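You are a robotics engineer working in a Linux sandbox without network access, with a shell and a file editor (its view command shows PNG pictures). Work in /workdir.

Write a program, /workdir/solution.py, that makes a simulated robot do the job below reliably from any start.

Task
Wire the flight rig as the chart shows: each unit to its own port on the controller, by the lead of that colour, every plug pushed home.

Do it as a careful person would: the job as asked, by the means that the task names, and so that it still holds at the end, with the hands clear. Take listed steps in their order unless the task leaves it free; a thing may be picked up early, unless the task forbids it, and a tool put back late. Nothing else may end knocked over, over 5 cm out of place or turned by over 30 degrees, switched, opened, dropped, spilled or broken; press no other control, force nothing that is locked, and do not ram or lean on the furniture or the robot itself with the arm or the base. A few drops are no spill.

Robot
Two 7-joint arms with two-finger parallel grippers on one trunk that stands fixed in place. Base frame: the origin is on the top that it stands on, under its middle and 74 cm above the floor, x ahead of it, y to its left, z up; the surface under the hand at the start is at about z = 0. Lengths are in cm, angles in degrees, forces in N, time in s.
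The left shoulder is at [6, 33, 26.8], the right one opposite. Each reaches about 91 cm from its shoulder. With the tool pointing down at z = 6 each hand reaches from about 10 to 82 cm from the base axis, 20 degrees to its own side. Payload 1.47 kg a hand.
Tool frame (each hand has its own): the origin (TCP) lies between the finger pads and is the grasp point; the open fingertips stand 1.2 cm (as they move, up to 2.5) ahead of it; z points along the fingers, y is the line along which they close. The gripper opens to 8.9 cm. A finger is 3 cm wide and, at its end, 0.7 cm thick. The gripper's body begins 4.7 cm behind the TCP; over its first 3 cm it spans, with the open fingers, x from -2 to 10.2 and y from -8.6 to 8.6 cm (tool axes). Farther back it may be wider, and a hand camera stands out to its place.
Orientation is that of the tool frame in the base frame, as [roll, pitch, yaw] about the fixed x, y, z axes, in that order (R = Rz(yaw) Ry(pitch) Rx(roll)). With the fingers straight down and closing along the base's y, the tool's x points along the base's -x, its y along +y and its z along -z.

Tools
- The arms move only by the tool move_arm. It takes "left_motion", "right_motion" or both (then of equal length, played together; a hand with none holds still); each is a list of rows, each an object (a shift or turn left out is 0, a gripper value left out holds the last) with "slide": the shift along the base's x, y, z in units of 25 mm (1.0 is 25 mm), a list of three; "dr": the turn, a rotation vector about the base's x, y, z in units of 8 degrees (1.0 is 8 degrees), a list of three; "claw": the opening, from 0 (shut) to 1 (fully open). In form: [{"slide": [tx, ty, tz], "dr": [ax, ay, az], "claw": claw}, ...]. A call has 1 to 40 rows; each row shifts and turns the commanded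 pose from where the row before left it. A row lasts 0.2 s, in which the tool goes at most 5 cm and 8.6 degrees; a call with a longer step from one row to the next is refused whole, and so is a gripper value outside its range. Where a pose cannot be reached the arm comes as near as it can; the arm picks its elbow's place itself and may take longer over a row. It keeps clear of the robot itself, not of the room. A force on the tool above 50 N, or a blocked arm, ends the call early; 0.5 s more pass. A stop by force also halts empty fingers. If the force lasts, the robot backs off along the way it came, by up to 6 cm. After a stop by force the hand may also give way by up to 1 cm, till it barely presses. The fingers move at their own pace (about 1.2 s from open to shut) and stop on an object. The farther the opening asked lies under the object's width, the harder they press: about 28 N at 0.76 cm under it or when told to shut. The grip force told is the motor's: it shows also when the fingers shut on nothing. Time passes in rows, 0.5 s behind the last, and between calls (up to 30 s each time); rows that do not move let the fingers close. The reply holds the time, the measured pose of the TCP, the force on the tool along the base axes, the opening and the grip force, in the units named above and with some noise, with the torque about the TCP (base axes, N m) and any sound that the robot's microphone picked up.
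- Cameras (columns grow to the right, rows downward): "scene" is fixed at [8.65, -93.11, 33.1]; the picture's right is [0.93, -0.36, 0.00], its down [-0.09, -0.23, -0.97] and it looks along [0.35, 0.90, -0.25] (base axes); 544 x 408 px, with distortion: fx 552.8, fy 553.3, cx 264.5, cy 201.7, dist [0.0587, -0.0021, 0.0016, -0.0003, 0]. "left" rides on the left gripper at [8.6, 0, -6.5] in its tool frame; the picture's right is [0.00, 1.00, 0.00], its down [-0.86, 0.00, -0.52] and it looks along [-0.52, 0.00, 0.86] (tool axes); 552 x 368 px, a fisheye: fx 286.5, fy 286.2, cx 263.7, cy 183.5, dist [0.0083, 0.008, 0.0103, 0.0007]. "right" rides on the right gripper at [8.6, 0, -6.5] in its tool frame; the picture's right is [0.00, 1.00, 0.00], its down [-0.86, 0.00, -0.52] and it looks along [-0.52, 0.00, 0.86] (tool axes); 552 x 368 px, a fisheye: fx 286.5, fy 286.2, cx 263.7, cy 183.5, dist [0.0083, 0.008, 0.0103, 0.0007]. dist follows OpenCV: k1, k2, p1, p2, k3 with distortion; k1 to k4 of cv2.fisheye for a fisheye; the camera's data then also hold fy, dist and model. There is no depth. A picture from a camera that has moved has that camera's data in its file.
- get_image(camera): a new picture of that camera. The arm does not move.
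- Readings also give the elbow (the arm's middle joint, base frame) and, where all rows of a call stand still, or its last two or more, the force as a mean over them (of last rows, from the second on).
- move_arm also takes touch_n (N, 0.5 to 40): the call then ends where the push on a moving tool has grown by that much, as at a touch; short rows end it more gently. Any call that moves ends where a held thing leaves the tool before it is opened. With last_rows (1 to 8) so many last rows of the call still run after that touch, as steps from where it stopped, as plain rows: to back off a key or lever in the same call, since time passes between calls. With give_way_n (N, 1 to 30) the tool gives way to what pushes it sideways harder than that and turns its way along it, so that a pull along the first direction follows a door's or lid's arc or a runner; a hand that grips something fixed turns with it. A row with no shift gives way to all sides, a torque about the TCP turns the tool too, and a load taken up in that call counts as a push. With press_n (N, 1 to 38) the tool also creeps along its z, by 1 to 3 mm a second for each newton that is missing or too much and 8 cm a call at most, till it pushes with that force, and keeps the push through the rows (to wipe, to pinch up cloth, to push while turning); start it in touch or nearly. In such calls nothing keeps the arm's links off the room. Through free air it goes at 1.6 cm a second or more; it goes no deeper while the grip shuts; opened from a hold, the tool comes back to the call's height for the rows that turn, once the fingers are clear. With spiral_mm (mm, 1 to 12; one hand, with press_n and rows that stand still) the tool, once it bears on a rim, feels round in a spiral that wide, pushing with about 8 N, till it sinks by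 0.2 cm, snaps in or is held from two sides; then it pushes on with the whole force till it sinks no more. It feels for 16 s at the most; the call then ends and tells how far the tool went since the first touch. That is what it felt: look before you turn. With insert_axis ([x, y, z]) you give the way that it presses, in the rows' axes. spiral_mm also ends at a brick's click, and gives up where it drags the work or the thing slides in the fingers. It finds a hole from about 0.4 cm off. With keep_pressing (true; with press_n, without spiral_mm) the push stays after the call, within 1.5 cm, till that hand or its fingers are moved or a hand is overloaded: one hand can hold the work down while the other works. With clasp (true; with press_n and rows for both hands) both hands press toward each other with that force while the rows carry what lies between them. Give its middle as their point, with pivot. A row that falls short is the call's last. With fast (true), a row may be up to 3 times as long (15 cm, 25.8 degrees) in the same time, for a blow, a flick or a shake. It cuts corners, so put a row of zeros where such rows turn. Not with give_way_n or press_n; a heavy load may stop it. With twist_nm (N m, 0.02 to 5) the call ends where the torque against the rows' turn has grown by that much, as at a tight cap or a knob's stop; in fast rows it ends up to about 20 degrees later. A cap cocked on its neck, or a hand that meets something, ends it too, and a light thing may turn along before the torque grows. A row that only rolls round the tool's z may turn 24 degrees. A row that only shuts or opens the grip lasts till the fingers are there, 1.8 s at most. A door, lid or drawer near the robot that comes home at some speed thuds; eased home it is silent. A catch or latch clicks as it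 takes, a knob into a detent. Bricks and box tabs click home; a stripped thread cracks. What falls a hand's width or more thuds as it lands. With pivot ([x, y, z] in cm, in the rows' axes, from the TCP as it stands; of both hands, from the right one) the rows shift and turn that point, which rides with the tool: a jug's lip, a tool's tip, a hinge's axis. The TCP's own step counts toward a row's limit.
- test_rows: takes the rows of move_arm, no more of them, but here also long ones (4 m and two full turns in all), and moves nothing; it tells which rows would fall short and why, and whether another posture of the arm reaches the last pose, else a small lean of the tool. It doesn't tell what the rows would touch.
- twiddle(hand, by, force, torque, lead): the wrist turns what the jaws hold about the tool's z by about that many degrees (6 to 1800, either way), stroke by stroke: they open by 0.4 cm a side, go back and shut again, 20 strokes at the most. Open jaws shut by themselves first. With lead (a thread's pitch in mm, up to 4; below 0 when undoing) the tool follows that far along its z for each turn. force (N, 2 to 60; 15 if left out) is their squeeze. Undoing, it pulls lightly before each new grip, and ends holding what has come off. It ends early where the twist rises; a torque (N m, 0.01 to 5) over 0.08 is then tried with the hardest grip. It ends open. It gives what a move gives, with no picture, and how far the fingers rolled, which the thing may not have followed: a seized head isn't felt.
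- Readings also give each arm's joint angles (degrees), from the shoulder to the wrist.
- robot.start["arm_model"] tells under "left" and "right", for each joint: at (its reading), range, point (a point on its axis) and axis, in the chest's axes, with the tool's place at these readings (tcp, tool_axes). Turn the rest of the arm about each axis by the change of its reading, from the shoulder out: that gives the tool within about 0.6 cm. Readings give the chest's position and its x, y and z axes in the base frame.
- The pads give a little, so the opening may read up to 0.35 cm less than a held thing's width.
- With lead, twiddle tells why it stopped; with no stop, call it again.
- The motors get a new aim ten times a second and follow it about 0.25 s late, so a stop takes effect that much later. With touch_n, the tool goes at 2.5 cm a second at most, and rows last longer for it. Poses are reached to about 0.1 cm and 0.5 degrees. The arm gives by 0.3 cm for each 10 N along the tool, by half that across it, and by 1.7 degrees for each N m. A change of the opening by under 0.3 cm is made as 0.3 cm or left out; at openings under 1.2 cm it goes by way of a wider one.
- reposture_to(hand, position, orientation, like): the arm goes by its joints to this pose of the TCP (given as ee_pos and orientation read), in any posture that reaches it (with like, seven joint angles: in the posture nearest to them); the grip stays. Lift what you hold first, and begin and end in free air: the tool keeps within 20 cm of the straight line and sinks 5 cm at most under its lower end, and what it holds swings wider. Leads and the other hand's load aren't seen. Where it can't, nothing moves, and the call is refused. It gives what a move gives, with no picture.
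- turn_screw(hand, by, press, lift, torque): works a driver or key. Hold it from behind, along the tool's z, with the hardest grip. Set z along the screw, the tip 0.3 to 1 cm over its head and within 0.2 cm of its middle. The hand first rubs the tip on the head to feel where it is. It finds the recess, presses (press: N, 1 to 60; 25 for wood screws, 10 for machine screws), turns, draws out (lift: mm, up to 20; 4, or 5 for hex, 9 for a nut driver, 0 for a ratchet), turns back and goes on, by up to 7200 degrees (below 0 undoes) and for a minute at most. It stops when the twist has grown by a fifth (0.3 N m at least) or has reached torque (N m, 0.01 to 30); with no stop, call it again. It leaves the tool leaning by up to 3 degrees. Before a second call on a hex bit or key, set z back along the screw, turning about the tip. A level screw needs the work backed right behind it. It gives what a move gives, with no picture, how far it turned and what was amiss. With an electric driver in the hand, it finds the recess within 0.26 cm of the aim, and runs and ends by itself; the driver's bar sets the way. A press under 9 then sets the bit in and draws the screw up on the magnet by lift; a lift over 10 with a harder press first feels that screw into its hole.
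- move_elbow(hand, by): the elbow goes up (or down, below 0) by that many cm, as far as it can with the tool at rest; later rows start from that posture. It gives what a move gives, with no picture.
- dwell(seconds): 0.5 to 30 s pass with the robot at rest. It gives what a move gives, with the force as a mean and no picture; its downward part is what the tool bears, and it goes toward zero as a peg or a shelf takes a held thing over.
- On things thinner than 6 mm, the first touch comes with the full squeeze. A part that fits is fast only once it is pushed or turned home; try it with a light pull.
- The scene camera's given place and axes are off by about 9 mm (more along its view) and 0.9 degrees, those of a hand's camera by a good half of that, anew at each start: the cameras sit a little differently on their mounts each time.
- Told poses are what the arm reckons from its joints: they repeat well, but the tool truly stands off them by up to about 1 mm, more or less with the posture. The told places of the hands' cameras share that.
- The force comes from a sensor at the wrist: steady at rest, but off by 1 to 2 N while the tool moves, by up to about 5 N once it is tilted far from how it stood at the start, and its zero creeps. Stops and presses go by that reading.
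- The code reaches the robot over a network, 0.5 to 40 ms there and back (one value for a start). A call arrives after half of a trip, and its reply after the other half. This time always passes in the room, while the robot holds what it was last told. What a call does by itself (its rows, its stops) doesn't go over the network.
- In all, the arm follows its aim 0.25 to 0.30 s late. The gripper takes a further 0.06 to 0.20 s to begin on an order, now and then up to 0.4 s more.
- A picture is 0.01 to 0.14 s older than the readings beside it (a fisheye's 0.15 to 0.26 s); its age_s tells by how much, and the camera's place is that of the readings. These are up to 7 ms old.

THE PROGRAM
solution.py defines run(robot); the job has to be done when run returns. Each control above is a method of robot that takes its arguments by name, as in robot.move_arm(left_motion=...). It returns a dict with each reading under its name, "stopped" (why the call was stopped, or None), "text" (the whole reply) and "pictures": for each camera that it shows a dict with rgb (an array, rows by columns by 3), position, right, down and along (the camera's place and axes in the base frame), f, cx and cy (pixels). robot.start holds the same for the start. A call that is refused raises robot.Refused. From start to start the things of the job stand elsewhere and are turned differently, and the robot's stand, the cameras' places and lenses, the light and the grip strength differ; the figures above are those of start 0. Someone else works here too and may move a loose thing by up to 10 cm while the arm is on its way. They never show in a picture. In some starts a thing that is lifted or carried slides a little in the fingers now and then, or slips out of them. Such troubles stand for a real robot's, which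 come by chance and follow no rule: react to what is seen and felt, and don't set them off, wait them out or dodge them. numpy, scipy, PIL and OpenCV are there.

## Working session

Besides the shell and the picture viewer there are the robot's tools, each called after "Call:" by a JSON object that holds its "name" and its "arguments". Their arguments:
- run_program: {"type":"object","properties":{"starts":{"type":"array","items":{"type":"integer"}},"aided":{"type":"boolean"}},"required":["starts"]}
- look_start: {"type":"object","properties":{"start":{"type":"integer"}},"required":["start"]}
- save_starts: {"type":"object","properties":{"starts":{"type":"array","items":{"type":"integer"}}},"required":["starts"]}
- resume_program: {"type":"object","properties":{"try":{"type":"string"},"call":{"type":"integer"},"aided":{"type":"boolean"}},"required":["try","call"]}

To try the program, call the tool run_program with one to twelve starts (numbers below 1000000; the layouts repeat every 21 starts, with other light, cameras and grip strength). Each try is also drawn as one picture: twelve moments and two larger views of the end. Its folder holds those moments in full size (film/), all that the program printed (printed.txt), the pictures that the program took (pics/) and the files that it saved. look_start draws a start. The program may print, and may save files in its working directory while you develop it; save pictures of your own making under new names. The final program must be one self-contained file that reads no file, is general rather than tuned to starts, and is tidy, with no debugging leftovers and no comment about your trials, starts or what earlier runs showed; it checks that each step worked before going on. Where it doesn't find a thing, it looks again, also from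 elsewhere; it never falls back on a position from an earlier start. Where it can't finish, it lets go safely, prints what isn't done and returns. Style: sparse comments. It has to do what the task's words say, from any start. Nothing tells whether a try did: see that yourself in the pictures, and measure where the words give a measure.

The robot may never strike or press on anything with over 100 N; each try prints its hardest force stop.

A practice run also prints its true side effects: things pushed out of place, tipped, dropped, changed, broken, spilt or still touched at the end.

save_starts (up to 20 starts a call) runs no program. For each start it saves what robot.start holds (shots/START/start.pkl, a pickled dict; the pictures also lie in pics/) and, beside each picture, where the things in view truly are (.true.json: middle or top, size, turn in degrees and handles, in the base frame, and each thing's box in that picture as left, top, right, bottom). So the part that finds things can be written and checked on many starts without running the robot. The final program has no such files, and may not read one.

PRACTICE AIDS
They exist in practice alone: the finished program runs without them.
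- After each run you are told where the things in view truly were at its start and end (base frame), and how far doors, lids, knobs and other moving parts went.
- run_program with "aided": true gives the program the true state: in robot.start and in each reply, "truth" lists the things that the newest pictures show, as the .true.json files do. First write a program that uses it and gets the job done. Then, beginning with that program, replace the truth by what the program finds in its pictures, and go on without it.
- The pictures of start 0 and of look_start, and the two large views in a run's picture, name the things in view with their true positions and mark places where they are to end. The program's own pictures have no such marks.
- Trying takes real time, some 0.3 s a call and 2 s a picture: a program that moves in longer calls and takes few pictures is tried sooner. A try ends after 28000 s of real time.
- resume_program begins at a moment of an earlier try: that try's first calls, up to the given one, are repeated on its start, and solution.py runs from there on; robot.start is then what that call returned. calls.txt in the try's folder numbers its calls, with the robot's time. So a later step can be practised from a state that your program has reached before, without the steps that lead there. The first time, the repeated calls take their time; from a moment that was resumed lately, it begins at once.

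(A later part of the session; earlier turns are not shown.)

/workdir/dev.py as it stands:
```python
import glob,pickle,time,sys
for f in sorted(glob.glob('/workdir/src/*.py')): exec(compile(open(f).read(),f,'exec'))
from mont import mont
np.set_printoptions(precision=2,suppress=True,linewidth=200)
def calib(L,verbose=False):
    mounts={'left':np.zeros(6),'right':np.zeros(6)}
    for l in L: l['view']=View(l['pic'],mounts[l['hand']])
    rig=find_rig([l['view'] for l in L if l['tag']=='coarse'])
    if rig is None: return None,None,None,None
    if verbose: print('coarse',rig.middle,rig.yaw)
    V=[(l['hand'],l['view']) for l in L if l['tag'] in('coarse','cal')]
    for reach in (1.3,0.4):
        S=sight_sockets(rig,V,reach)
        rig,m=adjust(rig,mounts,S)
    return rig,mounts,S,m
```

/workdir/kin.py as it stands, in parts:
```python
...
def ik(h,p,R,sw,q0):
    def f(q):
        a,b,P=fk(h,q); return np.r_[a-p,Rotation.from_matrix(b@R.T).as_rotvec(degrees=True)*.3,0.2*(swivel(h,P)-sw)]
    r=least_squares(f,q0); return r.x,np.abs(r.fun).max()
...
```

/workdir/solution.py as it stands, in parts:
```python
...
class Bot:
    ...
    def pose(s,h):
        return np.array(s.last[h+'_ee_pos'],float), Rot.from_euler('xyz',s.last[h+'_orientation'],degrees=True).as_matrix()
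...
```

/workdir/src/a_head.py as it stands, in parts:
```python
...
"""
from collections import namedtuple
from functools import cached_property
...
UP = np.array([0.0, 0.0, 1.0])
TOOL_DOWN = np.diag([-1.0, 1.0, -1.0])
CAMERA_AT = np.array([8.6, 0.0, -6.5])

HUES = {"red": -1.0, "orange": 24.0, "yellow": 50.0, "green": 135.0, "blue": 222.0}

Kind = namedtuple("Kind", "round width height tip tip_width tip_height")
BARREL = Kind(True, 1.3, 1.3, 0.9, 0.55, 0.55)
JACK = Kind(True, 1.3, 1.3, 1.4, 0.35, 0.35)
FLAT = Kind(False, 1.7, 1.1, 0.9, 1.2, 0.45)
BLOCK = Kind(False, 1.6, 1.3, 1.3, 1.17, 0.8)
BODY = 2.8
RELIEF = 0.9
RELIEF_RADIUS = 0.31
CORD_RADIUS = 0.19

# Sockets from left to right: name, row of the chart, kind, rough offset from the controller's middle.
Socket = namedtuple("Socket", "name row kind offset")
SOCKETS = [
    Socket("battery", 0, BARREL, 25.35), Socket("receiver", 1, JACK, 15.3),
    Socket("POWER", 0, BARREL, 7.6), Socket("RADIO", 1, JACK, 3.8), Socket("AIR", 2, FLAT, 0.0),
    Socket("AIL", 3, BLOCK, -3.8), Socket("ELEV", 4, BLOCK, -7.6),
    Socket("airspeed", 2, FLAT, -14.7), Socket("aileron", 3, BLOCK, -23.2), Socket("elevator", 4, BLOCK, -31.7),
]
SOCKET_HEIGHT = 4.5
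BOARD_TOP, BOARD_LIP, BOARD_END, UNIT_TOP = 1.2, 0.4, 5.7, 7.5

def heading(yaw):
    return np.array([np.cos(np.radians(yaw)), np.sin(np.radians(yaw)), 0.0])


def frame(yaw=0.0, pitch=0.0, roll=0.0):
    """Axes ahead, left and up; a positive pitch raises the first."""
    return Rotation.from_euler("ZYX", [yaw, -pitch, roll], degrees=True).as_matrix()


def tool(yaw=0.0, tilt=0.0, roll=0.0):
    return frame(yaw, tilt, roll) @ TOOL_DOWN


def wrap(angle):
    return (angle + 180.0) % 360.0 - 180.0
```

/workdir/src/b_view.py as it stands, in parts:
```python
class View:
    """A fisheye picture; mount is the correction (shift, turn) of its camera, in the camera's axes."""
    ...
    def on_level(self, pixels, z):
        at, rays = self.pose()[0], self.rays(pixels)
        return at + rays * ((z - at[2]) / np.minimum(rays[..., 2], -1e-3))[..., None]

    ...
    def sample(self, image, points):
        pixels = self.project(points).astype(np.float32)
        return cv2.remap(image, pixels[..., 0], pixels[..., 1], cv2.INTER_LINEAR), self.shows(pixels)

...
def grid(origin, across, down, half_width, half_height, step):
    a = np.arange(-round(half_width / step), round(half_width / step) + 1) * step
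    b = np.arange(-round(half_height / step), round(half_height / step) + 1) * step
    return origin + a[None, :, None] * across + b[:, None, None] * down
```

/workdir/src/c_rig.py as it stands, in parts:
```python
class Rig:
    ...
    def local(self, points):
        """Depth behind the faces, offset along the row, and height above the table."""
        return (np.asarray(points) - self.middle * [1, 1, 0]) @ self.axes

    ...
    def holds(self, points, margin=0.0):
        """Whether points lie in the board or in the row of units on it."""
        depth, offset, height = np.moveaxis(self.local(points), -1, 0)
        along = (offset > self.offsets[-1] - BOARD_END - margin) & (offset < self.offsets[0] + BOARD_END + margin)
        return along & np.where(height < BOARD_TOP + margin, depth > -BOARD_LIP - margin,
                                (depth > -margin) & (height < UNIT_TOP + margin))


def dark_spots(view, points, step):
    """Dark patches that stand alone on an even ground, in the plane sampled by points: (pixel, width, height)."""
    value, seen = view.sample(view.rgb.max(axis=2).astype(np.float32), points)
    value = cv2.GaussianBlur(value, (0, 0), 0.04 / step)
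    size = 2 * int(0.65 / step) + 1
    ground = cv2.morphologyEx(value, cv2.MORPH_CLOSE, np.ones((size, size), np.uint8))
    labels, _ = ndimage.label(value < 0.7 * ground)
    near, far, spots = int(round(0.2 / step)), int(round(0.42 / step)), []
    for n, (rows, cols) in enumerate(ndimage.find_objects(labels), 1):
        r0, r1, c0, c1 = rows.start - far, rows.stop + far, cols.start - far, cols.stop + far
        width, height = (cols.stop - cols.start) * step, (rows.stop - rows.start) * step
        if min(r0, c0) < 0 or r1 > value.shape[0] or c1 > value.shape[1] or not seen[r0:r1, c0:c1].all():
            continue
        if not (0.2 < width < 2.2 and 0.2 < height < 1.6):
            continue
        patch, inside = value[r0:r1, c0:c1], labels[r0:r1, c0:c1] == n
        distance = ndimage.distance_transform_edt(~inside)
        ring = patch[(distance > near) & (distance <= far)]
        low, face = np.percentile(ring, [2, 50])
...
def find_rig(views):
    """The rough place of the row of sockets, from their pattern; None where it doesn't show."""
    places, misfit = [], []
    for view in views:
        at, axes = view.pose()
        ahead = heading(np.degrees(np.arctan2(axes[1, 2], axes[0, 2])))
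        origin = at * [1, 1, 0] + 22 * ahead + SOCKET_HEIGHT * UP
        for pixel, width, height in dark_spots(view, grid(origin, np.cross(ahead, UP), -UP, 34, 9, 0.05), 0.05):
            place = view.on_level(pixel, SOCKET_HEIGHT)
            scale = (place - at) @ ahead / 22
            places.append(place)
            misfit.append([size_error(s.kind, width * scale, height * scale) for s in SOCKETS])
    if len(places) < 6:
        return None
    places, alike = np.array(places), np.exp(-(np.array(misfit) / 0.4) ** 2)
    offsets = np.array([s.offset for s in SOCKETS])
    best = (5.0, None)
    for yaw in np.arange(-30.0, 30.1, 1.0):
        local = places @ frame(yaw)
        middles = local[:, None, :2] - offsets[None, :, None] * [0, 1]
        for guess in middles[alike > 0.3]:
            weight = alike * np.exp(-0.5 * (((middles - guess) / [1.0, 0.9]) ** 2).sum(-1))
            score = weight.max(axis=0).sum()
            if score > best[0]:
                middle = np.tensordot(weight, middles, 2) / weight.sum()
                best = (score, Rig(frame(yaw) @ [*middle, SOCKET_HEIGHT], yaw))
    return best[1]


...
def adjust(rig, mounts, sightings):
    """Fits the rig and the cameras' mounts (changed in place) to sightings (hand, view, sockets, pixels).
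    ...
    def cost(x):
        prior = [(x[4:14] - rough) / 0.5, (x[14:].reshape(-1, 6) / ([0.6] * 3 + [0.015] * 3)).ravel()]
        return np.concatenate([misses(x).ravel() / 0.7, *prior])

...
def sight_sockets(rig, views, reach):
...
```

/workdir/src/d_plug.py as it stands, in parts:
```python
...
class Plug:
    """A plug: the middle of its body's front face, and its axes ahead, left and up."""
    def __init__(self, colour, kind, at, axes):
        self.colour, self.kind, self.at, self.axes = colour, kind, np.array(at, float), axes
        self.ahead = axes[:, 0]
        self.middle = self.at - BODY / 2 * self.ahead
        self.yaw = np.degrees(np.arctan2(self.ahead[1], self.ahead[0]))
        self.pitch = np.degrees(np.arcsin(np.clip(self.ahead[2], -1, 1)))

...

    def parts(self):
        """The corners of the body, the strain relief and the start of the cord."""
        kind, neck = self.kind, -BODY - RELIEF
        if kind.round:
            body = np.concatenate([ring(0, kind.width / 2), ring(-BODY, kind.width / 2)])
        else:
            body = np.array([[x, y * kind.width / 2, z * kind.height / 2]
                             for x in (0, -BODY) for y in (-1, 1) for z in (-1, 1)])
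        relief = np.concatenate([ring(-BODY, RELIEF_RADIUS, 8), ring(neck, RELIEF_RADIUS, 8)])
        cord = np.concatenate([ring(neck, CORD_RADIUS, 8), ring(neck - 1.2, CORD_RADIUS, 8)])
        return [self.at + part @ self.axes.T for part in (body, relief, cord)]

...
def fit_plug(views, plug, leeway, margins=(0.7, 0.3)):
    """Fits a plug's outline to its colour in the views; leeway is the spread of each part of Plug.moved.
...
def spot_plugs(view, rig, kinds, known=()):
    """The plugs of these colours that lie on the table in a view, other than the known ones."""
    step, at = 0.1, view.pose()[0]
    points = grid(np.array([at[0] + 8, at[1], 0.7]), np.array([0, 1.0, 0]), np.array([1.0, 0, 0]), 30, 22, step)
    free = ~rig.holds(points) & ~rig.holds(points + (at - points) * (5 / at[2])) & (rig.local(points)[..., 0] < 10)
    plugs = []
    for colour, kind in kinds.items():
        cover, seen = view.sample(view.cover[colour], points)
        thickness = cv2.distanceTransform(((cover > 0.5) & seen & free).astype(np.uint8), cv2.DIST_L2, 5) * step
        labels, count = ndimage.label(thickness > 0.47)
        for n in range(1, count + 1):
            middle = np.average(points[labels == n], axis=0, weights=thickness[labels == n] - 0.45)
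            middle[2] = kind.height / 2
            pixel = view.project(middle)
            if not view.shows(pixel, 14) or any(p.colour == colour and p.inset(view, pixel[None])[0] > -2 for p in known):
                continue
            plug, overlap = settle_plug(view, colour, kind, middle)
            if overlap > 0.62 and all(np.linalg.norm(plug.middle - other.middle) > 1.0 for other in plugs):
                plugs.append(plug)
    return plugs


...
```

```bash
cd /workdir && python3 - <<'E'
s=open('src/a_head.py').read()
s=s.replace('''CAMERA_AT = np.array([8.6, 0.0, -6.5])
''','''CAMERA_AT = np.array([8.6, 0.0, -6.5])
FULL_OPENING = 8.9
FINGERTIPS = 2.54  # ahead of the TCP, with the fingers nearly shut
GRIP_BACK = 1.9  # from the front of a plug's body to the TCP
TRAVEL_HEIGHT = 12.0
CARRY_HEIGHT = 9.6
# Wrist over, elbow a little inward: the last joint stays mid-range and the elbow keeps off the walls.
POSTURE = [118.0, 25.0, -127.0, 127.0, -158.0, -71.0, -16.0]
''')
s=s.replace('''CORD_RADIUS = 0.19
''','''CORD_RADIUS = 0.19
CORD_LENGTH = 38.0
''')
s=s.replace('''def heading(yaw):''','''class Setback(Exception):
    """A step that didn't work."""


def heading(yaw):''')
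s+='''

def bearing(direction):
    return np.degrees(np.arctan2(direction[1], direction[0]))
'''
open('src/a_head.py','w').write(s)
s=open('src/c_rig.py').read()
s=s.replace("ahead = heading(np.degrees(np.arctan2(axes[1, 2], axes[0, 2])))","ahead = heading(bearing(axes[:, 2]))")
s=s.replace('''                                (depth > -margin) & (height < UNIT_TOP + margin))
''','''                                (depth > -margin) & (height < UNIT_TOP + margin))

    def hides(self, view):
        """The pixels that show the rig, or what stands behind it, rather than the table."""
        rows, cols = view.rgb.shape[:2]
        pixels = np.mgrid[1:cols:3, 1:rows:3].T
        table, at = view.on_level(pixels, 0.0), view.pose()[0]
        hidden = self.local(table)[..., 0] > 11
        for z in np.arange(0.6, UNIT_TOP, 0.55):
            hidden |= self.holds(table + (at - table) * z / at[2])
        return np.kron(hidden, np.ones((3, 3), bool))[:rows, :cols]

    def edges(self):
        """Points along the top edges of the board and of the units."""
        right, left = self.offsets[-1] - BOARD_END, self.offsets[0] + BOARD_END
        points = []
        for front, height in ((-BOARD_LIP, BOARD_TOP), (0.0, UNIT_TOP), (2.0, 2 * UNIT_TOP)):
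            points += [(front, offset, height) for offset in np.arange(right, left, 0.4)]
            points += [(depth, end, height) for depth in np.arange(front, 12, 0.4) for end in (right, left)]
        return self.place(0, 0, 0) + np.array(points) @ self.axes.T
''')
s=s.replace('''        prior = [(x[4:14] - rough) / 0.5, (x[14:].reshape(-1, 6) / ([0.6] * 3 + [0.015] * 3)).ravel()]''','''        prior = [(x[4:14] - rough) / 0.5, (x[14:].reshape(-1, 6) / ([0.6] * 3 + [0.015] * 3)).ravel()]''')
open('src/c_rig.py','w').write(s)
s=open('src/d_plug.py').read()
s=s.replace("np.degrees(np.arctan2(self.ahead[1], self.ahead[0]))","bearing(self.ahead)")
s=s.replace('''    free = ~rig.holds(points) & ~rig.holds(points + (at - points) * (5 / at[2])) & (rig.local(points)[..., 0] < 10)
    plugs = []
    for colour, kind in kinds.items():
        cover, seen = view.sample(view.cover[colour], points)
        thickness = cv2.distanceTransform(((cover > 0.5) & seen & free).astype(np.uint8), cv2.DIST_L2, 5) * step
''','''    shown, plugs = ~rig.hides(view), []
    for colour, kind in kinds.items():
        cover, seen = view.sample(view.cover[colour] * shown, points)
        thickness = cv2.distanceTransform(((cover > 0.5) & seen).astype(np.uint8), cv2.DIST_L2, 5) * step
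''')
s=s.replace('''    def parts(self):''','''    def carried(self, at, axes):
        """Taken from the frame with this origin and these axes into the one they are given in."""
        return Plug(self.colour, self.kind, at + axes @ self.at, axes @ self.axes)

    def within(self, at, axes):
        return self.carried(-axes.T @ at, axes.T)

    def bulk(self):
        """Points on the plug's top, from its front to the end of the strain relief."""
        half = self.kind.width / 2
        points = [(x, y, self.kind.height / 2 - CORD_RADIUS) for x in np.linspace(-BODY, 0, 8) for y in (-half, 0, half)]
        return self.at + np.array(points + [(-BODY - RELIEF, 0, 0)]) @ self.axes.T

    def parts(self):''')
open('src/d_plug.py','w').write(s)
E
cat > src/e_cords.py <<'E'


def locate_cords(views, rig, centre, reach=13.0, step=0.2):
    """For each colour, points on the middle height of whatever the views together show of it near centre."""
    heights = np.arange(-0.6, 6.1, step)
    level = grid(centre * [1, 1, 0], np.array([0, 1.0, 0]), np.array([1.0, 0, 0]), reach, reach, step)
    points = (level + heights[:, None, None, None] * UP).astype(np.float32).reshape(-1, level.shape[1], 3)
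    total, count, empty = 0.0, 0, False
    for view in views:
        layers = [cv2.GaussianBlur(share, (0, 0), 1.2) for share in view.cover.values()]
        sampled, seen = view.sample(np.dstack(layers + [rig.hides(view).astype(np.float32)]), points)
        seen &= sampled[..., -1] < 0.5
        cover = sampled[..., :-1] * seen[..., None]
        total, count = total + cover, count + (cover > 0.3)
        empty = empty | (seen & (cover.sum(axis=-1) < 0.3))
    score = (total * (count >= 2) * ~empty[..., None]).reshape(len(heights), *level.shape[:2], -1)
    cords = {}
    for n, colour in enumerate(HUES):
        best = score[..., n].max(axis=0)
        weight = np.maximum(score[..., n] - 0.85 * best, 0)[:, best > 1.1]
        height = heights @ weight / weight.sum(axis=0)
        cords[colour] = level[best > 1.1] + np.maximum(height, CORD_RADIUS)[:, None] * UP
    return cords


def follow_cord(plug, points, length=12.0, step=0.5):
    """The course of a plug's own cord, from the strain relief on."""
    course, way = [plug.at - (BODY + RELIEF) * plug.ahead], -plug.ahead * [1, 1, 0]
    while len(course) * step < length:
        offsets = (points - course[-1]) * [1, 1, 0]
        distance = np.linalg.norm(offsets, axis=1) + 1e-9
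        onward = offsets @ way > 0.8 * distance * np.linalg.norm(way)
        for reach in (0.9, 1.6, 2.4):
            near = onward & (distance > reach - 0.5) & (distance < reach)
            if near.sum() >= 2:
                break
        else:
            break
        shift = points[near].mean(axis=0) - course[-1]
        way = 0.5 * way + 0.5 * shift * [1, 1, 0] / np.linalg.norm(shift[:2])
        course.append(course[-1] + shift * step / np.linalg.norm(shift[:2]))
    return np.array(course)


def apart_from(points, others, distance):
    if not len(points):
        return points
    return points[np.linalg.norm(points[:, None] - others[None], axis=-1).min(axis=1) > distance]


def hanging_cord(first, second):
    """The likely course of a cord between two plugs."""
    start, end = (plug.at - (BODY + RELIEF) * plug.ahead for plug in (first, second))
    t = np.linspace(0, 1, 50)[:, None]
    for handle in np.arange(2.0, 30.0):
        course = ((1 - t) ** 3 * start + 3 * (1 - t) ** 2 * t * (start - handle * first.ahead)
                  + 3 * (1 - t) * t ** 2 * (end - handle * second.ahead) + t ** 3 * end)
        if np.linalg.norm(np.diff(course, axis=0), axis=1).sum() > CORD_LENGTH:
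            break
    course[:, 2] = 1.5
    return course


class Grip(namedtuple("Grip", "at yaw opening")):
    """A grasp from straight above: the TCP's place, the heading and the opening on the way down."""

    def clearance(self, points):
        """The least gap between the hand, with the space that its fingers close over, and any of the points."""
        x, y, z = ((points - self.at) @ frame(self.yaw)).T
        rise = z + CORD_RADIUS + FINGERTIPS
        half_width = self.opening / 2 + np.interp(rise, [1.5, 1.9, 4.0, 4.6, 6.0, 7.2], [0.8, 1.6, 1.7, 2.2, 3.7, 4.2])
        front = np.interp(rise, [1.5, 1.9, 6.0, 7.2, 10.0], [1.2, 1.5, 1.5, 2.0, 4.5])
        back = np.where(rise > 6.6, 10.5, front)
        gap = np.maximum(np.maximum(x - front, -x - back), np.abs(y) - half_width)
        return gap[rise > 0].min(initial=9.0)


def body_grip(plug, back=GRIP_BACK, lift=0.12, slack=1.0):
    """A grasp of a plug's body, with the fingertips this far above its underside."""
    at = plug.at - back * plug.ahead + (FINGERTIPS + lift - plug.kind.height / 2) * UP
    return Grip(at, plug.yaw, plug.kind.width + slack)


def plan_grip(plug, obstacles):
    """A clear grasp that is firm enough to push the plug home, or None."""
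    over_cords = 0.45 if plug.kind.round else 0.5
    options = [(cost + more + extra, body_grip(plug, back, lift, slack))
               for cost, back in ((0, GRIP_BACK), (0.1, GRIP_BACK + 0.4), (0.1, GRIP_BACK - 0.35), (0.25, GRIP_BACK + 0.8))
               for more, lift in ((0, 0.12), (0.3, over_cords))
               for extra, slack in ((0, 1.0), (0.1, 0.6))]
    rated = [(min(grip.clearance(obstacles), 0.5) - cost, n) for n, (cost, grip) in enumerate(options)
             if grip.clearance(obstacles) > 0.1]
    return options[max(rated)[1]][1] if rated else None


def plan_tug(plug, course, obstacles, rig, least):
    """For a plug that can't be grasped as it lies: a grasp further back on its lead, and the shift that frees it."""
    grips = [body_grip(plug, back, 0.12, 0.7) for back in (GRIP_BACK, 2.7, 3.4)]
    for n in range(3, len(course) - 1):
        at = course[n] + (FINGERTIPS - min(course[n][2] - 0.07, 0.6)) * UP
        grips.append(Grip(at, bearing(course[max(n - 2, 0)] - course[min(n + 2, len(course) - 1)]), 1.3))
    rated = [(min(grip.clearance(obstacles), 0.4) - 0.015 * n, n) for n, grip in enumerate(grips)]
    grip = grips[max(rated)[1]]
    if grip.clearance(obstacles) < -0.3:
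        raise Setback("no room to take hold of the %s lead" % plug.colour)
    flat = Plug(plug.colour, plug.kind, plug.at * [1, 1, 0] + plug.kind.height / 2 * UP, frame(plug.yaw))
    raised, best = obstacles[obstacles[:, 2] > 2.5], None
    for distance in np.arange(least, least + 7.1, 1.0):
        for angle in range(-60, 61, 15):
            shift = -distance * heading(plug.yaw + angle)
            way = min(grip._replace(at=grip.at + share * shift + UP).clearance(raised) for share in (0.25, 0.5, 0.75, 1))
            end = body_grip(flat.carried(shift, np.eye(3)), lift=0.45)
            room = min(end.clearance(obstacles), end._replace(at=end.at - 0.4 * UP).clearance(obstacles) + 0.8, 1.5)
            score = room + 3 * min(way, 0) - 0.06 * distance - 0.008 * abs(angle)
            score -= max(0.0, NEAREST - (grip.at + shift)[0]) + 5 * rig.holds(end.at * [1, 1, 0], 1.0)
            if best is None or score > best[0]:
                best = (score, shift)
    return grip, best[1]
E
sed -i 's/^CARRY_HEIGHT = 9.6/CARRY_HEIGHT = 9.6\nNEAREST = 20.0  # the least x at which the hands have room to work/' src/a_head.py
cat > src/f_hand.py <<'E'


class Hand:
    """One arm with its gripper and camera; readings is the newest reply, shared by both hands."""

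    def __init__(self, robot, name, readings):
        self.robot, self.name, self.readings = robot, name, readings
        self.side = 1 if name == "left" else -1
        self.mount = np.zeros(6)
        self.rest = np.array([31.0, 28.0 * self.side, 25.0])

    def read(self, what):
        return np.array(self.readings["%s_%s" % (self.name, what)], float)

    @property
    def at(self):
        return self.read("ee_pos")

    @property
    def axes(self):
        return Rotation.from_euler("xyz", self.read("orientation"), degrees=True).as_matrix()

    def heard(self):
        return any(word in line for line in self.readings["text"].splitlines() if line.startswith("heard")
                   for word in ("snap", "click"))

    def look(self):
        return View(self.robot.get_image(camera=self.name)["pictures"][self.name], self.mount)

    def turn_to(self, axes):
        return Rotation.from_matrix(axes @ self.axes.T).as_rotvec(degrees=True)

    def play(self, shift=(0, 0, 0), turn=(0, 0, 0), rows=1, still=2, opening=None, **options):
        """One call of even rows and then still ones; whether it ran to its end."""
        row = {"slide": (np.array(shift) / rows / 2.5).tolist(), "dr": (np.array(turn) / rows / 8.0).tolist()}
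        if opening is not None:
            row["claw"] = float(np.clip(opening / FULL_OPENING, 0, 1))
        motion = [row] * rows + [{"slide": [0, 0, 0]}] * still
        self.readings.update(self.robot.move_arm(**{self.name + "_motion": motion}, **options))
        return not self.readings["stopped"]

    def reach(self, at, axes=None, speed=11.0, within=0.4, **options):
        """Goes in a straight line; whether it got there."""
        axes = self.axes if axes is None else axes
        for _ in range(5):
            shift, turn = at - self.at, self.turn_to(axes)
            rows = max(1, int(np.ceil(max(np.linalg.norm(shift) / (0.2 * speed), np.linalg.norm(turn) / 5.0))))
            share = min(1.0, 36 / rows)
            if not self.play(shift * share, turn * share, min(rows, 36), **options):
                return False
            if np.abs(at - self.at).max() < within and np.linalg.norm(self.turn_to(axes)) < 0.3 + 5 * within:
                return True
        return np.abs(at - self.at).max() < 3 * within and np.linalg.norm(self.turn_to(axes)) < 2.0

    def go(self, at, axes=None, **options):
        if not self.reach(at, axes, **options):
            raise Setback("the %s hand didn't get there: %s" % (self.name, self.readings["stopped"] or "out of reach"))

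    def set_fingers(self, opening):
        change = abs(opening - self.read("width"))
        self.play(opening=opening, still=3 + int(change / 1.4))

    def rise(self, height=TRAVEL_HEIGHT):
        if self.at[2] < height - 1:
            self.reach(self.at * [1, 1, 0] + height * UP, speed=6.0)

    def travel(self, at, axes, **options):
        """Goes there over the top of the rig; whether it got there."""
        self.rise()
        if at[2] < TRAVEL_HEIGHT - 1:
            return (self.reach(at * [1, 1, 0] + TRAVEL_HEIGHT * UP, axes, **options)
                    and self.reach(at, axes, speed=5.0))
        return self.reach(at, axes, **options)

    def look_from(self, at, axes):
        self.travel(np.array(at, float), axes, opening=FULL_OPENING, within=1.0)
        return self.look()

    def park(self):
        """Goes out of the other hand's way, and back into its working posture."""
        if np.linalg.norm(self.at - self.rest) > 1.5:
            self.travel(self.rest, tool(), within=1.0)
        for lower in (0.0, 3.0, 6.0):
            if np.abs(self.read("joint angles") - POSTURE).max() < 30:
                break
            try:
                self.readings.update(self.robot.reposture_to(
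                    hand=self.name, position=(self.rest - lower * UP).tolist(), orientation=[180, 0, 180], like=POSTURE))
            except self.robot.Refused:
                continue
E
cat > src/g_job.py <<'E'


class Job:
    def __init__(self, robot):
        readings = dict(robot.start)
        self.hands = [Hand(robot, name, readings) for name in ("left", "right")]
        self.rig, self.colours, self.kinds = None, [], {}
        self.home = set()
        self.loose = []
        self.setbacks = Counter()

    def use(self, y):
        """The hand for work at this y, with the other one out of its way."""
        hand, other = self.hands if y > 0 else self.hands[::-1]
        other.park()
        return hand

    def seated(self, index):
        colour = self.colours[SOCKETS[index].row]
        return Plug(colour, self.kinds[colour], self.rig.sockets[index], self.rig.axes)

    def open_sockets(self, colour):
        return [i for i, socket in enumerate(SOCKETS) if self.colours[socket.row] == colour and i not in self.home]

    def measure_rig(self):
        """Finds the row of sockets, and corrects both cameras' mounts by it."""
        views = []
        for x, y, z, yaw in ((32, 14, 17, 0), (27, 24, 20, -10), (36, 6, 16, 10)):
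            for hand in self.hands:
                views.append((hand.name, self.use(hand.side).look_from([x, hand.side * y, z], tool(hand.side * yaw, 22))))
            self.rig = find_rig([view for _, view in views])
            if self.rig is not None:
                break
        else:
            raise Setback("the sockets don't show")
        for hand in self.hands[::-1]:
            middle = (7.0 if hand.side > 0 else -15.0)
            for yaw, tilt, roll, offset, elevation in ((0, 25, 0, 10, 29), (30, 22, 0, 0, 42), (0, 22, 22, -4, 42),
                                                       (-30, 22, 0, 0, 42), (0, 22, -22, 4, 42), (0, 25, 0, -8, 29),
                                                       (0, 0, 0, -4, 42), (0, 0, 0, 8, 42)):
                axes = tool(self.rig.yaw + yaw, tilt, roll)
                target = self.rig.place(0, middle + hand.side * offset, SOCKET_HEIGHT)
                camera = target - 18 * frame(self.rig.yaw + yaw, -elevation)[:, 0]
                views.append((hand.name, self.use(hand.side).look_from(camera - axes @ CAMERA_AT, axes)))
        for reach in (1.8, 0.8, 0.4):
            sightings = sight_sockets(self.rig, views, reach)
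            if len(sightings) < 8:
                raise Setback("too few sockets show")
            self.rig, misses = adjust(self.rig, {hand.name: hand.mount for hand in self.hands}, sightings)
        if np.median(misses) > 1.5 or any(sum(name == hand.name for name, *_ in sightings) < 4 for hand in self.hands):
            raise Setback("the views of the sockets don't agree")
        trace("rig", self.rig.middle, self.rig.yaw, self.rig.offsets, np.median(misses), len(misses))

    def read_chart(self):
        self.colours = ["red", "yellow", "blue", "green", "orange"]
        self.kinds = {self.colours[socket.row]: socket.kind for socket in SOCKETS}

    def note(self, view):
        """Takes the loose plugs in a view into the list, in place of older sightings."""
        kinds = {colour: kind for colour, kind in self.kinds.items() if self.open_sockets(colour)}
        at = view.pose()[0]
        seen = [plug for plug in spot_plugs(view, self.rig, kinds, [self.seated(i) for i in self.home])
                if np.linalg.norm((plug.middle - at)[:2]) < 1.2 * at[2]]
        older = [old for old in self.loose
                 if all(new.colour != old.colour or np.linalg.norm(new.middle - old.middle) > 2.0 for new in seen)]
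        self.loose = [plug for colour in kinds
                      for plug in [p for p in seen + older if p.colour == colour][:len(self.open_sockets(colour))]]

    def locate(self, near):
        """Looks over the table, first near this place, till every loose plug is accounted for."""
        def spread(depth, offsets):
            return sorted((self.rig.place(depth, offset, 19.0) for offset in offsets), key=lambda p: abs(p[1] - near[1]))

        for at in spread(-8, (33, 11, -11, -33)) + spread(-17, (22, 0, -22, -48)) + spread(-4, (42, 0, -48)):
            if len(self.loose) + len(self.home) == len(SOCKETS):
                break
            self.note(self.use(at[1]).look_from(at, tool(self.rig.yaw, -8)))

    def choose(self):
        """The plug and socket to take next: the pair whose cord will be least in the way of the others."""
        moves = []
        for colour in self.colours:
            sockets = self.open_sockets(colour)
            plugs = sorted((p for p in self.loose if p.colour == colour), key=lambda p: -p.middle @ self.rig.left)
            if len(plugs) == 1:
                sockets = [min(sockets, key=lambda i: np.linalg.norm(self.rig.sockets[i] - plugs[0].at))]
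            fixed = [self.seated(i) for i in self.home if self.colours[SOCKETS[i].row] == colour]
            for plug, index in zip(plugs, sockets):
                moves.append((plug, index, ([p for p in plugs if p is not plug] + fixed + [plug])[0]))
        harm, own = np.zeros((len(moves), len(moves))), np.zeros(len(moves))
        for n, (plug, index, mate) in enumerate(moves):
            seated = self.seated(index)
            cord = hanging_cord(seated, mate)
            for m, (other, _, _) in enumerate(moves):
                if m != n:
                    harm[n, m] = 3.0 * (body_grip(other).clearance(self.stub(index)) < 0.5)
                if other.colour != plug.colour:
                    harm[n, m] += np.clip(1 - body_grip(other).clearance(cord) / 3.5, 0, 1)
            crosses = ((plug.at - mate.at) @ self.rig.left) * ((seated.at - mate.at) @ self.rig.left) < 0
            own[n] = 1.0 * crosses + 0.7 * self.setbacks[index] - 0.2 * (len(self.open_sockets(plug.colour)) == 1)
        return moves[int(np.argmin(own + harm.sum(axis=1) - 0.3 * harm.sum(axis=0)))][:2]

    def stub(self, index):
        """Points on a seated plug and on the stiff start of its cord."""
        plug = self.seated(index)
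        back = BODY + RELIEF + np.arange(0.5, 3.1, 0.5)
        return np.concatenate([plug.bulk(), plug.at - np.outer(back, plug.ahead)])

    def survey(self, hand, rough):
        """Looks at a plug from three sides: its pose, the course of its cord, and all that the hand must keep off."""
        depth, offset, _ = self.rig.local(rough.middle)
        back = max(depth - 13, self.rig.local([NEAREST, rough.middle[1], 0])[0] - 1)
        back = min(back, -15.0)
        views = []
        for camera in ((back, offset + 8), (back, offset - 8), (min(max(depth - 3, back + 8), -7.5), offset)):
            tilt = np.clip(np.degrees(np.arctan2(depth - camera[0], 19.5)) - 33, -22, 0)
            axes = tool(self.rig.yaw, tilt)
            views.append(hand.look_from(self.rig.place(camera[0], min(camera[1], 48), 20.0) - axes @ CAMERA_AT, axes))
        self.loose = [plug for plug in self.loose if plug is not rough]
        self.note(views[-1])
        near = [p for p in self.loose if p.colour == rough.colour and np.linalg.norm(p.middle - rough.middle) < 3.0]
        start = min(near, key=lambda p: np.linalg.norm(p.middle - rough.middle), default=rough)
        plug, overlap = fit_plug(views, start, [1, 1, 0.5, 0 if rough.kind.round else 15, 8, 15], (1.0, 0.5, 0.3))
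        trace("survey", plug.colour, plug.middle, plug.yaw, plug.pitch, plug.axes[2, 1] * 57, overlap, plug=plug)
        if overlap < 0.6:
            raise Setback("the %s plug isn't where it was" % rough.colour)
        if abs(plug.middle[2] - plug.kind.height / 2) < 0.25 and abs(plug.pitch) < 5:
            flat = Plug(plug.colour, plug.kind, plug.at * [1, 1, 0] + plug.kind.height / 2 * UP, frame(plug.yaw))
            plug = fit_plug(views, flat, [1, 1, 0, 0, 0, 10], (0.3,))[0]
        cords = locate_cords(views, self.rig, plug.middle)
        course = follow_cord(plug, cords[plug.colour])
        own = cords.pop(plug.colour)
        x, y, _ = ((own - plug.middle) @ plug.axes).T
        own = own[(np.abs(x) > BODY / 2 + 0.6) | (np.abs(y) > plug.kind.width / 2 + 0.45)]
        line = np.concatenate([plug.at - np.outer([BODY, BODY + RELIEF / 2], plug.ahead), course])
        own = own[np.linalg.norm((own[:, None] - line[None])[..., :2], axis=-1).min(axis=1, initial=9) > 0.65]
        obstacles = np.concatenate([own, *cords.values(), self.rig.edges(), *[self.stub(i) for i in self.home]])
        trace("cloud", None, cloud=(plug, course, obstacles))
        return plug, course, obstacles

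    def take(self, hand, plug, grip):
        """Grasps a plug by its body; returns it in the tool's frame."""
        if not hand.travel(grip.at + 2.2 * UP, tool(grip.yaw), opening=grip.opening):
            raise Setback("the %s plug is out of reach" % plug.colour)
        closer, overlap = fit_plug([hand.look()], plug, [0.5, 0.5, 0, 0, 0, 5])
        trace("hover", closer.middle - plug.middle, closer.yaw - plug.yaw, overlap, plug=closer)
        if overlap < 0.6 or np.linalg.norm(closer.middle - plug.middle) > 0.8:
            raise Setback("the %s plug has moved" % plug.colour)
        at = closer.at + frame(closer.yaw - plug.yaw) @ (grip.at - plug.at)
        hand.go(at + 1.6 * UP, tool(closer.yaw), within=0.12)
        hand.go(at, tool(closer.yaw), speed=2.0, within=0.05, touch_n=5)
        hand.set_fingers(0.0)
        trace("grip", hand.read("width"), hand.read("grip_force"), hand.at - at)
        if abs(hand.read("width") - plug.kind.width) > 0.16:
            raise Setback("the fingers didn't close on the %s plug alone" % plug.colour)
        held = closer.within(hand.at, hand.axes)
        return Plug(plug.colour, plug.kind, held.at * [1, 0, 1], TOOL_DOWN @ frame(0, closer.pitch))

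    def see_held(self, hand, held):
        """Where the camera sees a plug in the fingers, in the tool's frame."""
        plug, overlap = fit_plug([hand.look()], held.carried(hand.at, hand.axes), [0.6, 0.2, 0.4, 0, 8, 2], (0.9, 0.5, 0.3))
        trace("held", plug.within(hand.at, hand.axes).middle - held.middle, plug.pitch, overlap, plug=plug)
        return plug.within(hand.at, hand.axes), overlap

    def aim(self, held, index, gap):
        """The tool's pose that holds a plug square to its socket, with this gap before the face."""
        axes = self.rig.axes @ held.axes.T
        return self.rig.sockets[index] - gap * self.rig.ahead - axes @ held.at, axes

    def gap(self, hand, held, index):
        return (self.rig.sockets[index] - held.carried(hand.at, hand.axes).at) @ self.rig.ahead

    def carry(self, hand, held, index):
        at, axes = self.aim(held, index, held.kind.tip + 1.2)
        depth, offset, _ = self.rig.local(hand.at)
        hand.go(self.rig.place(depth, offset, CARRY_HEIGHT), speed=5.0, within=1.0)
        if depth > -4.0:
            hand.go(self.rig.place(-5.0, offset, CARRY_HEIGHT), speed=6.0, within=1.0)
        hand.go(at * [1, 1, 0] + CARRY_HEIGHT * UP, axes, speed=6.0, within=1.0)
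        hand.go(at, axes, speed=3.0, within=0.3)

    def push(self, hand, held, index):
        """Pushes a plug in, giving way sideways; whether it went home."""
        axes, tip = self.aim(held, index, 0.0)[1], held.kind.tip
        zero, felt_round, start = hand.read("contact_force"), False, hand.at
        for _ in range(40):
            force = self.rig.axes.T @ (hand.read("contact_force") - zero)
            gap = self.gap(hand, held, index)
            trace("push", gap, force, hand.at - start, hand.heard())
            if hand.heard() and gap < 0.5 * tip:
                return True
            if -force[0] > 8 and gap > tip - 0.3 and not felt_round:
                felt_round = True
                hand.play(-0.1 * self.rig.ahead)
                hand.play(rows=1, still=11, press_n=10, insert_axis=self.rig.ahead.tolist(), spiral_mm=5)
                trace("spiral", hand.readings["text"][-300:])
                continue
            if -force[0] > (12 if gap > tip - 0.3 else 32):
                return gap < 0.15
            if gap < -0.6 or hand.read("width") < held.kind.width - 0.4:
                return False
            shift = [0.22 if -force[0] < 3 else 0.12, *np.clip(0.025 * force[1:], -0.15, 0.15)]
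            hand.play(self.rig.axes @ shift, 0.7 * hand.turn_to(axes))
        return False

    def let_go(self, hand):
        hand.set_fingers(hand.read("width") + 0.9)
        hand.rise()

    def seat_error(self, view, index):
        """How far a plug stands out of its socket; None where it doesn't show there."""
        plug, overlap = fit_plug([view], self.seated(index), [0.7, 0.15, 0, 0, 0, 2])
        trace("seat", SOCKETS[index].name, self.rig.local(plug.at)[0], overlap, plug=plug)
        return -self.rig.local(plug.at)[0] if overlap > 0.55 else None

    def tug(self, hand, plug, course, obstacles, least):
        """Draws a plug by its lead to where it can be grasped."""
        grip, shift = plan_tug(plug, course, obstacles, self.rig, least)
        trace("tug", grip, grip.clearance(obstacles), shift)
        if not hand.travel(grip.at + 2.0 * UP, tool(grip.yaw), opening=grip.opening):
            raise Setback("the %s lead is out of reach" % plug.colour)
        hand.reach(grip.at, speed=2.0, within=0.06, touch_n=4)
        hand.set_fingers(0.0)
        trace("tug width", hand.read("width"))
        if hand.reach(hand.at + 0.5 * UP, speed=2.0, touch_n=8):
            hand.reach(hand.at + shift, speed=2.5, touch_n=8)
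        self.let_go(hand)

    def connect(self, rough, index):
        hand = self.use(rough.middle[1] + self.rig.sockets[index][1])
        try:
            plug, course, obstacles = self.survey(hand, rough)
            grip = plan_grip(plug, obstacles) if abs(plug.pitch) < 15 else None
            trace("plan", SOCKETS[index].name, grip, body_grip(plug).clearance(obstacles))
            if grip is None:
                self.setbacks[index] += 1
                self.tug(hand, plug, course, obstacles, 2.0 + self.setbacks[index])
                return
            held = self.take(hand, plug, grip)
            place = hand.at, hand.axes
            first, _ = self.see_held(hand, held)
            self.carry(hand, held, index)
            now, overlap = self.see_held(hand, held)
            hand.go(*self.aim(held, index, held.kind.tip + 0.35), speed=2.0, within=0.04)
            if self.push(hand, held, index):
                self.let_go(hand)
                self.home.add(index)
                self.seat_error(hand.look(), index)
                return
            hand.reach(hand.at - (held.kind.tip + 0.6) * self.rig.ahead, speed=2.0)
            hand.reach(hand.at * [1, 1, 0] + CARRY_HEIGHT * UP, speed=4.0)
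            hand.reach(place[0] * [1, 1, 0] + CARRY_HEIGHT * UP, place[1], speed=6.0)
            hand.reach(place[0] + 0.1 * UP, speed=2.5, touch_n=4)
            raise Setback("the %s plug didn't go into %s" % (plug.colour, SOCKETS[index].name))
        except Setback as setback:
            print(setback)
            self.setbacks[index] += 1
            self.let_go(hand)
        finally:
            self.loose = [plug for plug in self.loose if plug.colour != rough.colour]

    def work(self):
        for hand in self.hands:
            hand.park()
        self.measure_rig()
        self.read_chart()
        near = self.rig.sockets[0]
        for _ in range(20):
            self.locate(near)
            if not self.loose:
                break
            plug, index = self.choose()
            self.connect(plug, index)
            near = plug.middle
        for hand in self.hands:
            hand.park()


def run(robot):
    Job(robot).work()
E
sed -i 's/from collections import namedtuple/from collections import Counter, namedtuple/' src/a_head.py
cat > harness.py <<'E'


# ---- development harness ----
import pickle, time, traceback
np.set_printoptions(precision=2, suppress=True, linewidth=200)
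LOG = []
STATE = {"truth": None, "calls": 0, "pics": 0, "clock": 0}
_out = []
def fmt(a):
    if isinstance(a, (float, np.floating)): return "%.2f" % a
    if isinstance(a, np.ndarray) and a.ndim == 0: return "%.2f" % a
    if isinstance(a, Grip): return "Grip(%s %.0f %.1f)" % (a.at, a.yaw, a.opening)
    return str(a)
def trace(tag, *a, plug=None, cloud=None):
    line = "[c%d p%d] %s %s" % (STATE["calls"], STATE["pics"], tag, " ".join(fmt(x) for x in a))
    if plug is not None and STATE["truth"]:
        c = plug.at + plug.ahead * (plug.kind.tip - (3.7 + plug.kind.tip) / 2)
        T = [t for t in STATE["truth"] if t["name"] == plug.colour + " plug"]
        if T:
            t = min(T, key=lambda t: np.linalg.norm(t["centre"] - c))
            line += " || err %s yaw %.0f tilt %s" % (c - t["centre"], wrap(plug.yaw - t["yaw"] - 90), t["tilt"])
    if cloud is not None:
        LOG.append({"cloud": (cloud[0].__dict__, cloud[1], cloud[2].astype(np.float16)), "pics": STATE["pics"]}); return
    _out.append(line)
    open("trace.txt", "a").write(line + "\n")
class Spy:
    def __init__(s, robot): s._r = robot; s.start = robot.start; s.Refused = robot.Refused
    def __getattr__(s, name):
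        f = getattr(s._r, name)
        def g(**k):
            STATE["calls"] += 1
            r = f(**k)
            if name == "get_image":
                STATE["pics"] += 1; STATE["truth"] = r.get("truth")
                pic = dict(r["pictures"][k["camera"]]); pic["rgb"] = cv2.imencode(".png", pic["rgb"])[1]
                LOG.append({"n": STATE["pics"], "call": STATE["calls"], "hand": k["camera"], "pic": pic, "truth": r.get("truth"),
                            "read": {x: y for x, y in STATE.get("last", {}).items() if x.startswith(k["camera"])}})
            else:
                STATE["last"] = r
                odd = [l[:260] for l in r["text"].split("\n") if (l.split(":")[0] not in r or l.startswith("heard")) and not l.startswith("heard: snap") and "touch" not in l[:0]]
                if r.get("stopped"): trace("STOP", r["stopped"][:200])
                elif odd: trace("NOTE", odd)
            return r
        return g
_run = run
_Job = Job
class Job(_Job):
    def __init__(s, *a): super().__init__(*a); STATE["job"] = s
def run(robot):
    t0 = time.time()
    try: _run(Spy(robot))
    except Exception: traceback.print_exc(); trace("CRASH", traceback.format_exc())
    j = STATE["job"]
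    pickle.dump({"log": LOG, "rig": j.rig and (j.rig.middle, j.rig.yaw, j.rig.offsets), "mounts": {h.name: h.mount for h in j.hands}}, open("log.pkl", "wb"))
    print("home %d, setbacks %d, calls %d, pics %d, cpu %.0f, wall %.0f" % (len(j.home), sum(j.setbacks.values()), STATE["calls"], STATE["pics"], time.process_time(), time.time() - t0))
E
cat > mk.sh <<'E'
#!/bin/bash
cd /workdir && cat src/*.py harness.py > solution.py && python3 -c "import ast;ast.parse(open('solution.py').read())" && (python3 -m pyflakes solution.py 2>/dev/null; true)
E
chmod +x mk.sh && ./mk.sh && python3 - <<'E'
import sys; sys.path.insert(0,'/workdir')
from dev import *
from kin import ik,fk
print(ik('left',np.array([31,28,25.]),tool(),-25,[102,30,-119,127,-152,-71,-30]))
L=pickle.load(open('runs/006_start6/log.pkl','rb'))
rig,mounts,S,m=calib(L)
V=[l['view'] for l in L if l['tag']=='top']
t0=time.time(); c=locate_cords([V[0],V[2]],rig,np.array([30,-3,0.])); print(time.time()-t0,{k:(len(v),np.median(v[:,2]) if len(v) else 0) for k,v in c.items()})
E
```

```text
(array([ 120.99,   26.09, -128.31,  128.11, -158.48,  -70.14,  -17.98]), np.float64(5.258016244624741e-13))
0.3641338348388672 {'red': (0, 0), 'orange': (0, 0), 'yellow': (454, np.float64(0.4156457671371184)), 'green': (286, np.float64(0.6147567801878681)), 'blue': (774, np.float64(0.466256348731266))}
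```

Call:
{"name": "run_program", "arguments": {"starts": [0,6,1], "aided": true}}

```text
start 0: the program crashed; ended at 825 s after 577 calls; force stops 0; side effects: none; picture: runs/011_start0/film.png
truly, at the start (base frame, cm): red rig lead middle [26.2, 26.0, 0.3]; red plug middle [38.4, 25.2, 0.7], turned -123.0 degrees; red plug middle [33.9, 14.3, 0.6], turned -128.0 degrees; yellow rig lead middle [27.5, 15.7, 0.2]; yellow plug middle [39.7, 20.1, 0.7], turned -99.0 degrees; yellow plug middle [39.0, 9.0, 0.7], turned -97.0 degrees; blue rig lead middle [27.8, -5.5, 0.2]; blue plug middle [39.9, -9.9, 0.6], turned -85.0 degrees; blue plug middle [38.9, 1.1, 0.6], turned -85.0 degrees; green rig lead middle [24.9, -22.5, 0.2]; green plug middle [37.6, -25.7, 0.7], turned -79.0 degrees; green plug middle [35.5, -14.9, 0.7], turned -79.0 degrees; orange rig lead middle [26.4, -36.8, 0.2]; orange plug middle [38.2, -42.4, 0.7], turned -91.0 degrees; orange plug middle [38.3, -31.4, 0.7], turned -91.0 degrees; wiring chart middle [65.6, -13.4, 13.3], turned -92.0 degrees
truly, at the end (base frame, cm): red rig lead middle [31.5, 17.7, 2.2]; red plug middle [42.6, 26.5, 4.5], turned -90.0 degrees; red plug middle [42.6, 8.8, 4.5], turned -90.0 degrees; yellow rig lead middle [31.2, 10.4, 2.1]; yellow plug middle [42.9, 16.5, 4.5], turned -90.0 degrees; yellow plug middle [42.9, 5.0, 4.5], turned -90.0 degrees; blue rig lead middle [31.3, -6.1, 2.1]; blue plug middle [42.6, -13.5, 4.5], turned -90.0 degrees; blue plug middle [42.6, 1.2, 4.5], turned -90.0 degrees; green rig lead middle [31.7, -12.8, 2.2]; green plug middle [42.8, -22.0, 4.5], turned -90.0 degrees; green plug middle [42.7, -2.7, 4.5], turned -90.0 degrees; orange rig lead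 middle [32.3, -18.4, 2.3]; orange plug middle [42.8, -30.5, 4.5], turned -90.0 degrees; orange plug middle [42.8, -6.4, 4.5], turned -90.0 degrees; wiring chart middle [65.6, -13.4, 13.3], turned -92.0 degrees
no room to take hold of the green lead
Traceback (most recent call last):
  File "solution.py", line 995, in run
    pickle.dump({"log": LOG, "rig": j.rig and (j.rig.middle, j.rig.yaw, j.rig.offsets), "mounts": {h.name: h.mount for h in j.hands}}, open("log.pkl", "wb"))
    ~~~~~~~~~~~^^^^^^^^^^^^^^^^^^^^^^^^^^^^^^^^^^^^^^^^^^^^^^^^^^^^^^^^^^^^^^^^^^^^^^^^^^^^^^^^^^^^^^^^^^^^^^^^^^^^^^^^^^^^^^^^^^^^^^^^^^^^^^^^^^^^^^^^^^^^^^
_pickle.PicklingError: Can't pickle <class '<run_path>.Kind'>: import of module '<run_path>' failed

start 6: the program crashed; ended at 900 s after 611 calls; force stops 0; side effects: none; picture: runs/011_start6/film.png
truly, at the start (base frame, cm): red rig lead middle [14.8, 15.4, 0.2]; red plug middle [22.7, 25.7, 0.7], turned -63.0 degrees; red plug middle [27.7, 15.9, 0.7], turned -63.0 degrees; yellow rig lead middle [26.0, 7.0, 0.2]; yellow plug middle [36.5, 14.9, 0.7], turned -78.0 degrees; yellow plug middle [38.8, 4.2, 0.7], turned -78.0 degrees; blue rig lead middle [28.0, -5.9, 0.4]; blue plug middle [39.1, -12.4, 0.6], turned -93.0 degrees; blue plug middle [39.7, -1.4, 0.6], turned -93.0 degrees; green rig lead middle [17.4, -4.9, 0.2]; green plug middle [28.8, -11.4, 0.7], turned -95.0 degrees; green plug middle [29.8, -0.5, 0.7], turned -95.0 degrees; orange rig lead middle [24.4, -23.7, 0.2]; orange plug middle [36.5, -28.8, 0.7], turned -88.0 degrees; orange plug middle [36.1, -17.8, 0.7], turned -88.0 degrees; wiring chart middle [65.7, -3.0, 13.3], turned -90.0 degrees
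truly, at the end (base frame, cm): red rig lead middle [31.5, 17.7, 2.2]; red plug middle [42.6, 26.5, 4.5], turned -90.0 degrees; red plug middle [42.6, 8.8, 4.5], turned -90.0 degrees; yellow rig lead middle [31.2, 10.7, 2.1]; yellow plug middle [42.8, 16.5, 4.5], turned -90.0 degrees; yellow plug middle [42.9, 5.0, 4.5], turned -90.0 degrees; blue rig lead middle [31.7, -4.9, 4.1]; blue plug middle [42.6, -13.5, 4.5], turned -90.0 degrees; blue plug middle [42.5, 1.2, 4.5], turned -91.0 degrees; green rig lead middle [31.7, -12.3, 2.1]; green plug middle [42.8, -22.0, 4.5], turned -90.0 degrees; green plug middle [42.7, -2.6, 4.5], turned -90.0 degrees; orange rig lead middle [32.4, -18.5, 2.1]; orange plug middle [42.8, -30.5, 4.5], turned -90.0 degrees; orange plug middle [42.8, -6.4, 4.5], turned -90.0 degrees
Traceback (most recent call last):
  File "solution.py", line 995, in run
    pickle.dump({"log": LOG, "rig": j.rig and (j.rig.middle, j.rig.yaw, j.rig.offsets), "mounts": {h.name: h.mount for h in j.hands}}, open("log.pkl", "wb"))
    ~~~~~~~~~~~^^^^^^^^^^^^^^^^^^^^^^^^^^^^^^^^^^^^^^^^^^^^^^^^^^^^^^^^^^^^^^^^^^^^^^^^^^^^^^^^^^^^^^^^^^^^^^^^^^^^^^^^^^^^^^^^^^^^^^^^^^^^^^^^^^^^^^^^^^^^^^
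_pickle.PicklingError: Can't pickle <class '<run_path>.Kind'>: import of module '<run_path>' failed

start 1: the program crashed; ended at 873 s after 587 calls; force stops 0; side effects: none; picture: runs/011_start1/film.png
truly, at the start (base frame, cm): red rig lead middle [28.2, 40.1, 0.2]; red plug middle [40.9, 37.4, 0.7], turned -127.0 degrees; red plug middle [34.2, 28.6, 0.7], turned -127.0 degrees; yellow rig lead middle [18.5, 10.5, 0.2]; yellow plug middle [29.9, 17.4, 0.7], turned -82.0 degrees; yellow plug middle [30.8, 6.6, 0.7], turned -83.0 degrees; blue rig lead middle [38.2, 4.5, 0.5]; blue plug middle [39.3, -6.7, 0.6], turned -102.0 degrees; blue plug middle [41.6, 4.0, 0.6], turned -102.0 degrees; green rig lead middle [18.7, -1.8, 0.2]; green plug middle [28.3, -11.3, 0.7], turned -118.0 degrees; green plug middle [31.0, -1.3, 0.7], turned -115.0 degrees; orange rig lead middle [28.0, -25.3, 0.2]; orange plug middle [40.1, -30.4, 0.7], turned -88.0 degrees; orange plug middle [39.7, -19.4, 0.7], turned -88.0 degrees; wiring chart middle [66.2, -5.9, 13.3], turned -93.0 degrees
truly, at the end (base frame, cm): red rig lead middle [31.5, 17.4, 2.2]; red plug middle [42.6, 26.5, 4.5], turned -90.0 degrees; red plug middle [42.6, 8.8, 4.5], turned -90.0 degrees; yellow rig lead middle [31.2, 10.8, 2.1]; yellow plug middle [42.9, 16.5, 4.5], turned -90.0 degrees; yellow plug middle [42.8, 5.0, 4.5], turned -90.0 degrees; blue rig lead middle [38.8, 9.3, 3.9]; blue plug middle [39.9, 2.2, 1.2], turned -115.0 degrees; blue plug middle [42.4, 1.7, 4.4], turned -105.0 degrees; green rig lead middle [31.7, -12.2, 2.1]; green plug middle [42.8, -22.0, 4.5], turned -90.0 degrees; green plug middle [42.8, -2.6, 4.5], turned -90.0 degrees; orange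 rig lead middle [32.7, -18.4, 5.7]; orange plug middle [42.7, -30.4, 4.5], turned -93.0 degrees; orange plug middle [42.7, -6.4, 4.5], turned -91.0 degrees; wiring chart middle [66.2, -5.9, 13.3], turned -93.0 degrees
no room to take hold of the blue lead
the blue plug isn't where it was
no room to take hold of the blue lead
no room to take hold of the blue lead
no room to take hold of the blue lead
no room to take hold of the blue lead
no room to take hold of the blue lead
no room to take hold of the blue lead
no room to take hold of the blue lead
no room to take hold of the blue lead
Traceback (most recent call last):
  File "solution.py", line 995, in run
    pickle.dump({"log": LOG, "rig": j.rig and (j.rig.middle, j.rig.yaw, j.rig.offsets), "mounts": {h.name: h.mount for h in j.hands}}, open("log.pkl", "wb"))
    ~~~~~~~~~~~^^^^^^^^^^^^^^^^^^^^^^^^^^^^^^^^^^^^^^^^^^^^^^^^^^^^^^^^^^^^^^^^^^^^^^^^^^^^^^^^^^^^^^^^^^^^^^^^^^^^^^^^^^^^^^^^^^^^^^^^^^^^^^^^^^^^^^^^^^^^^^
_pickle.PicklingError: Can't pickle <class '<run_path>.Kind'>: import of module '<run_path>' failed
```

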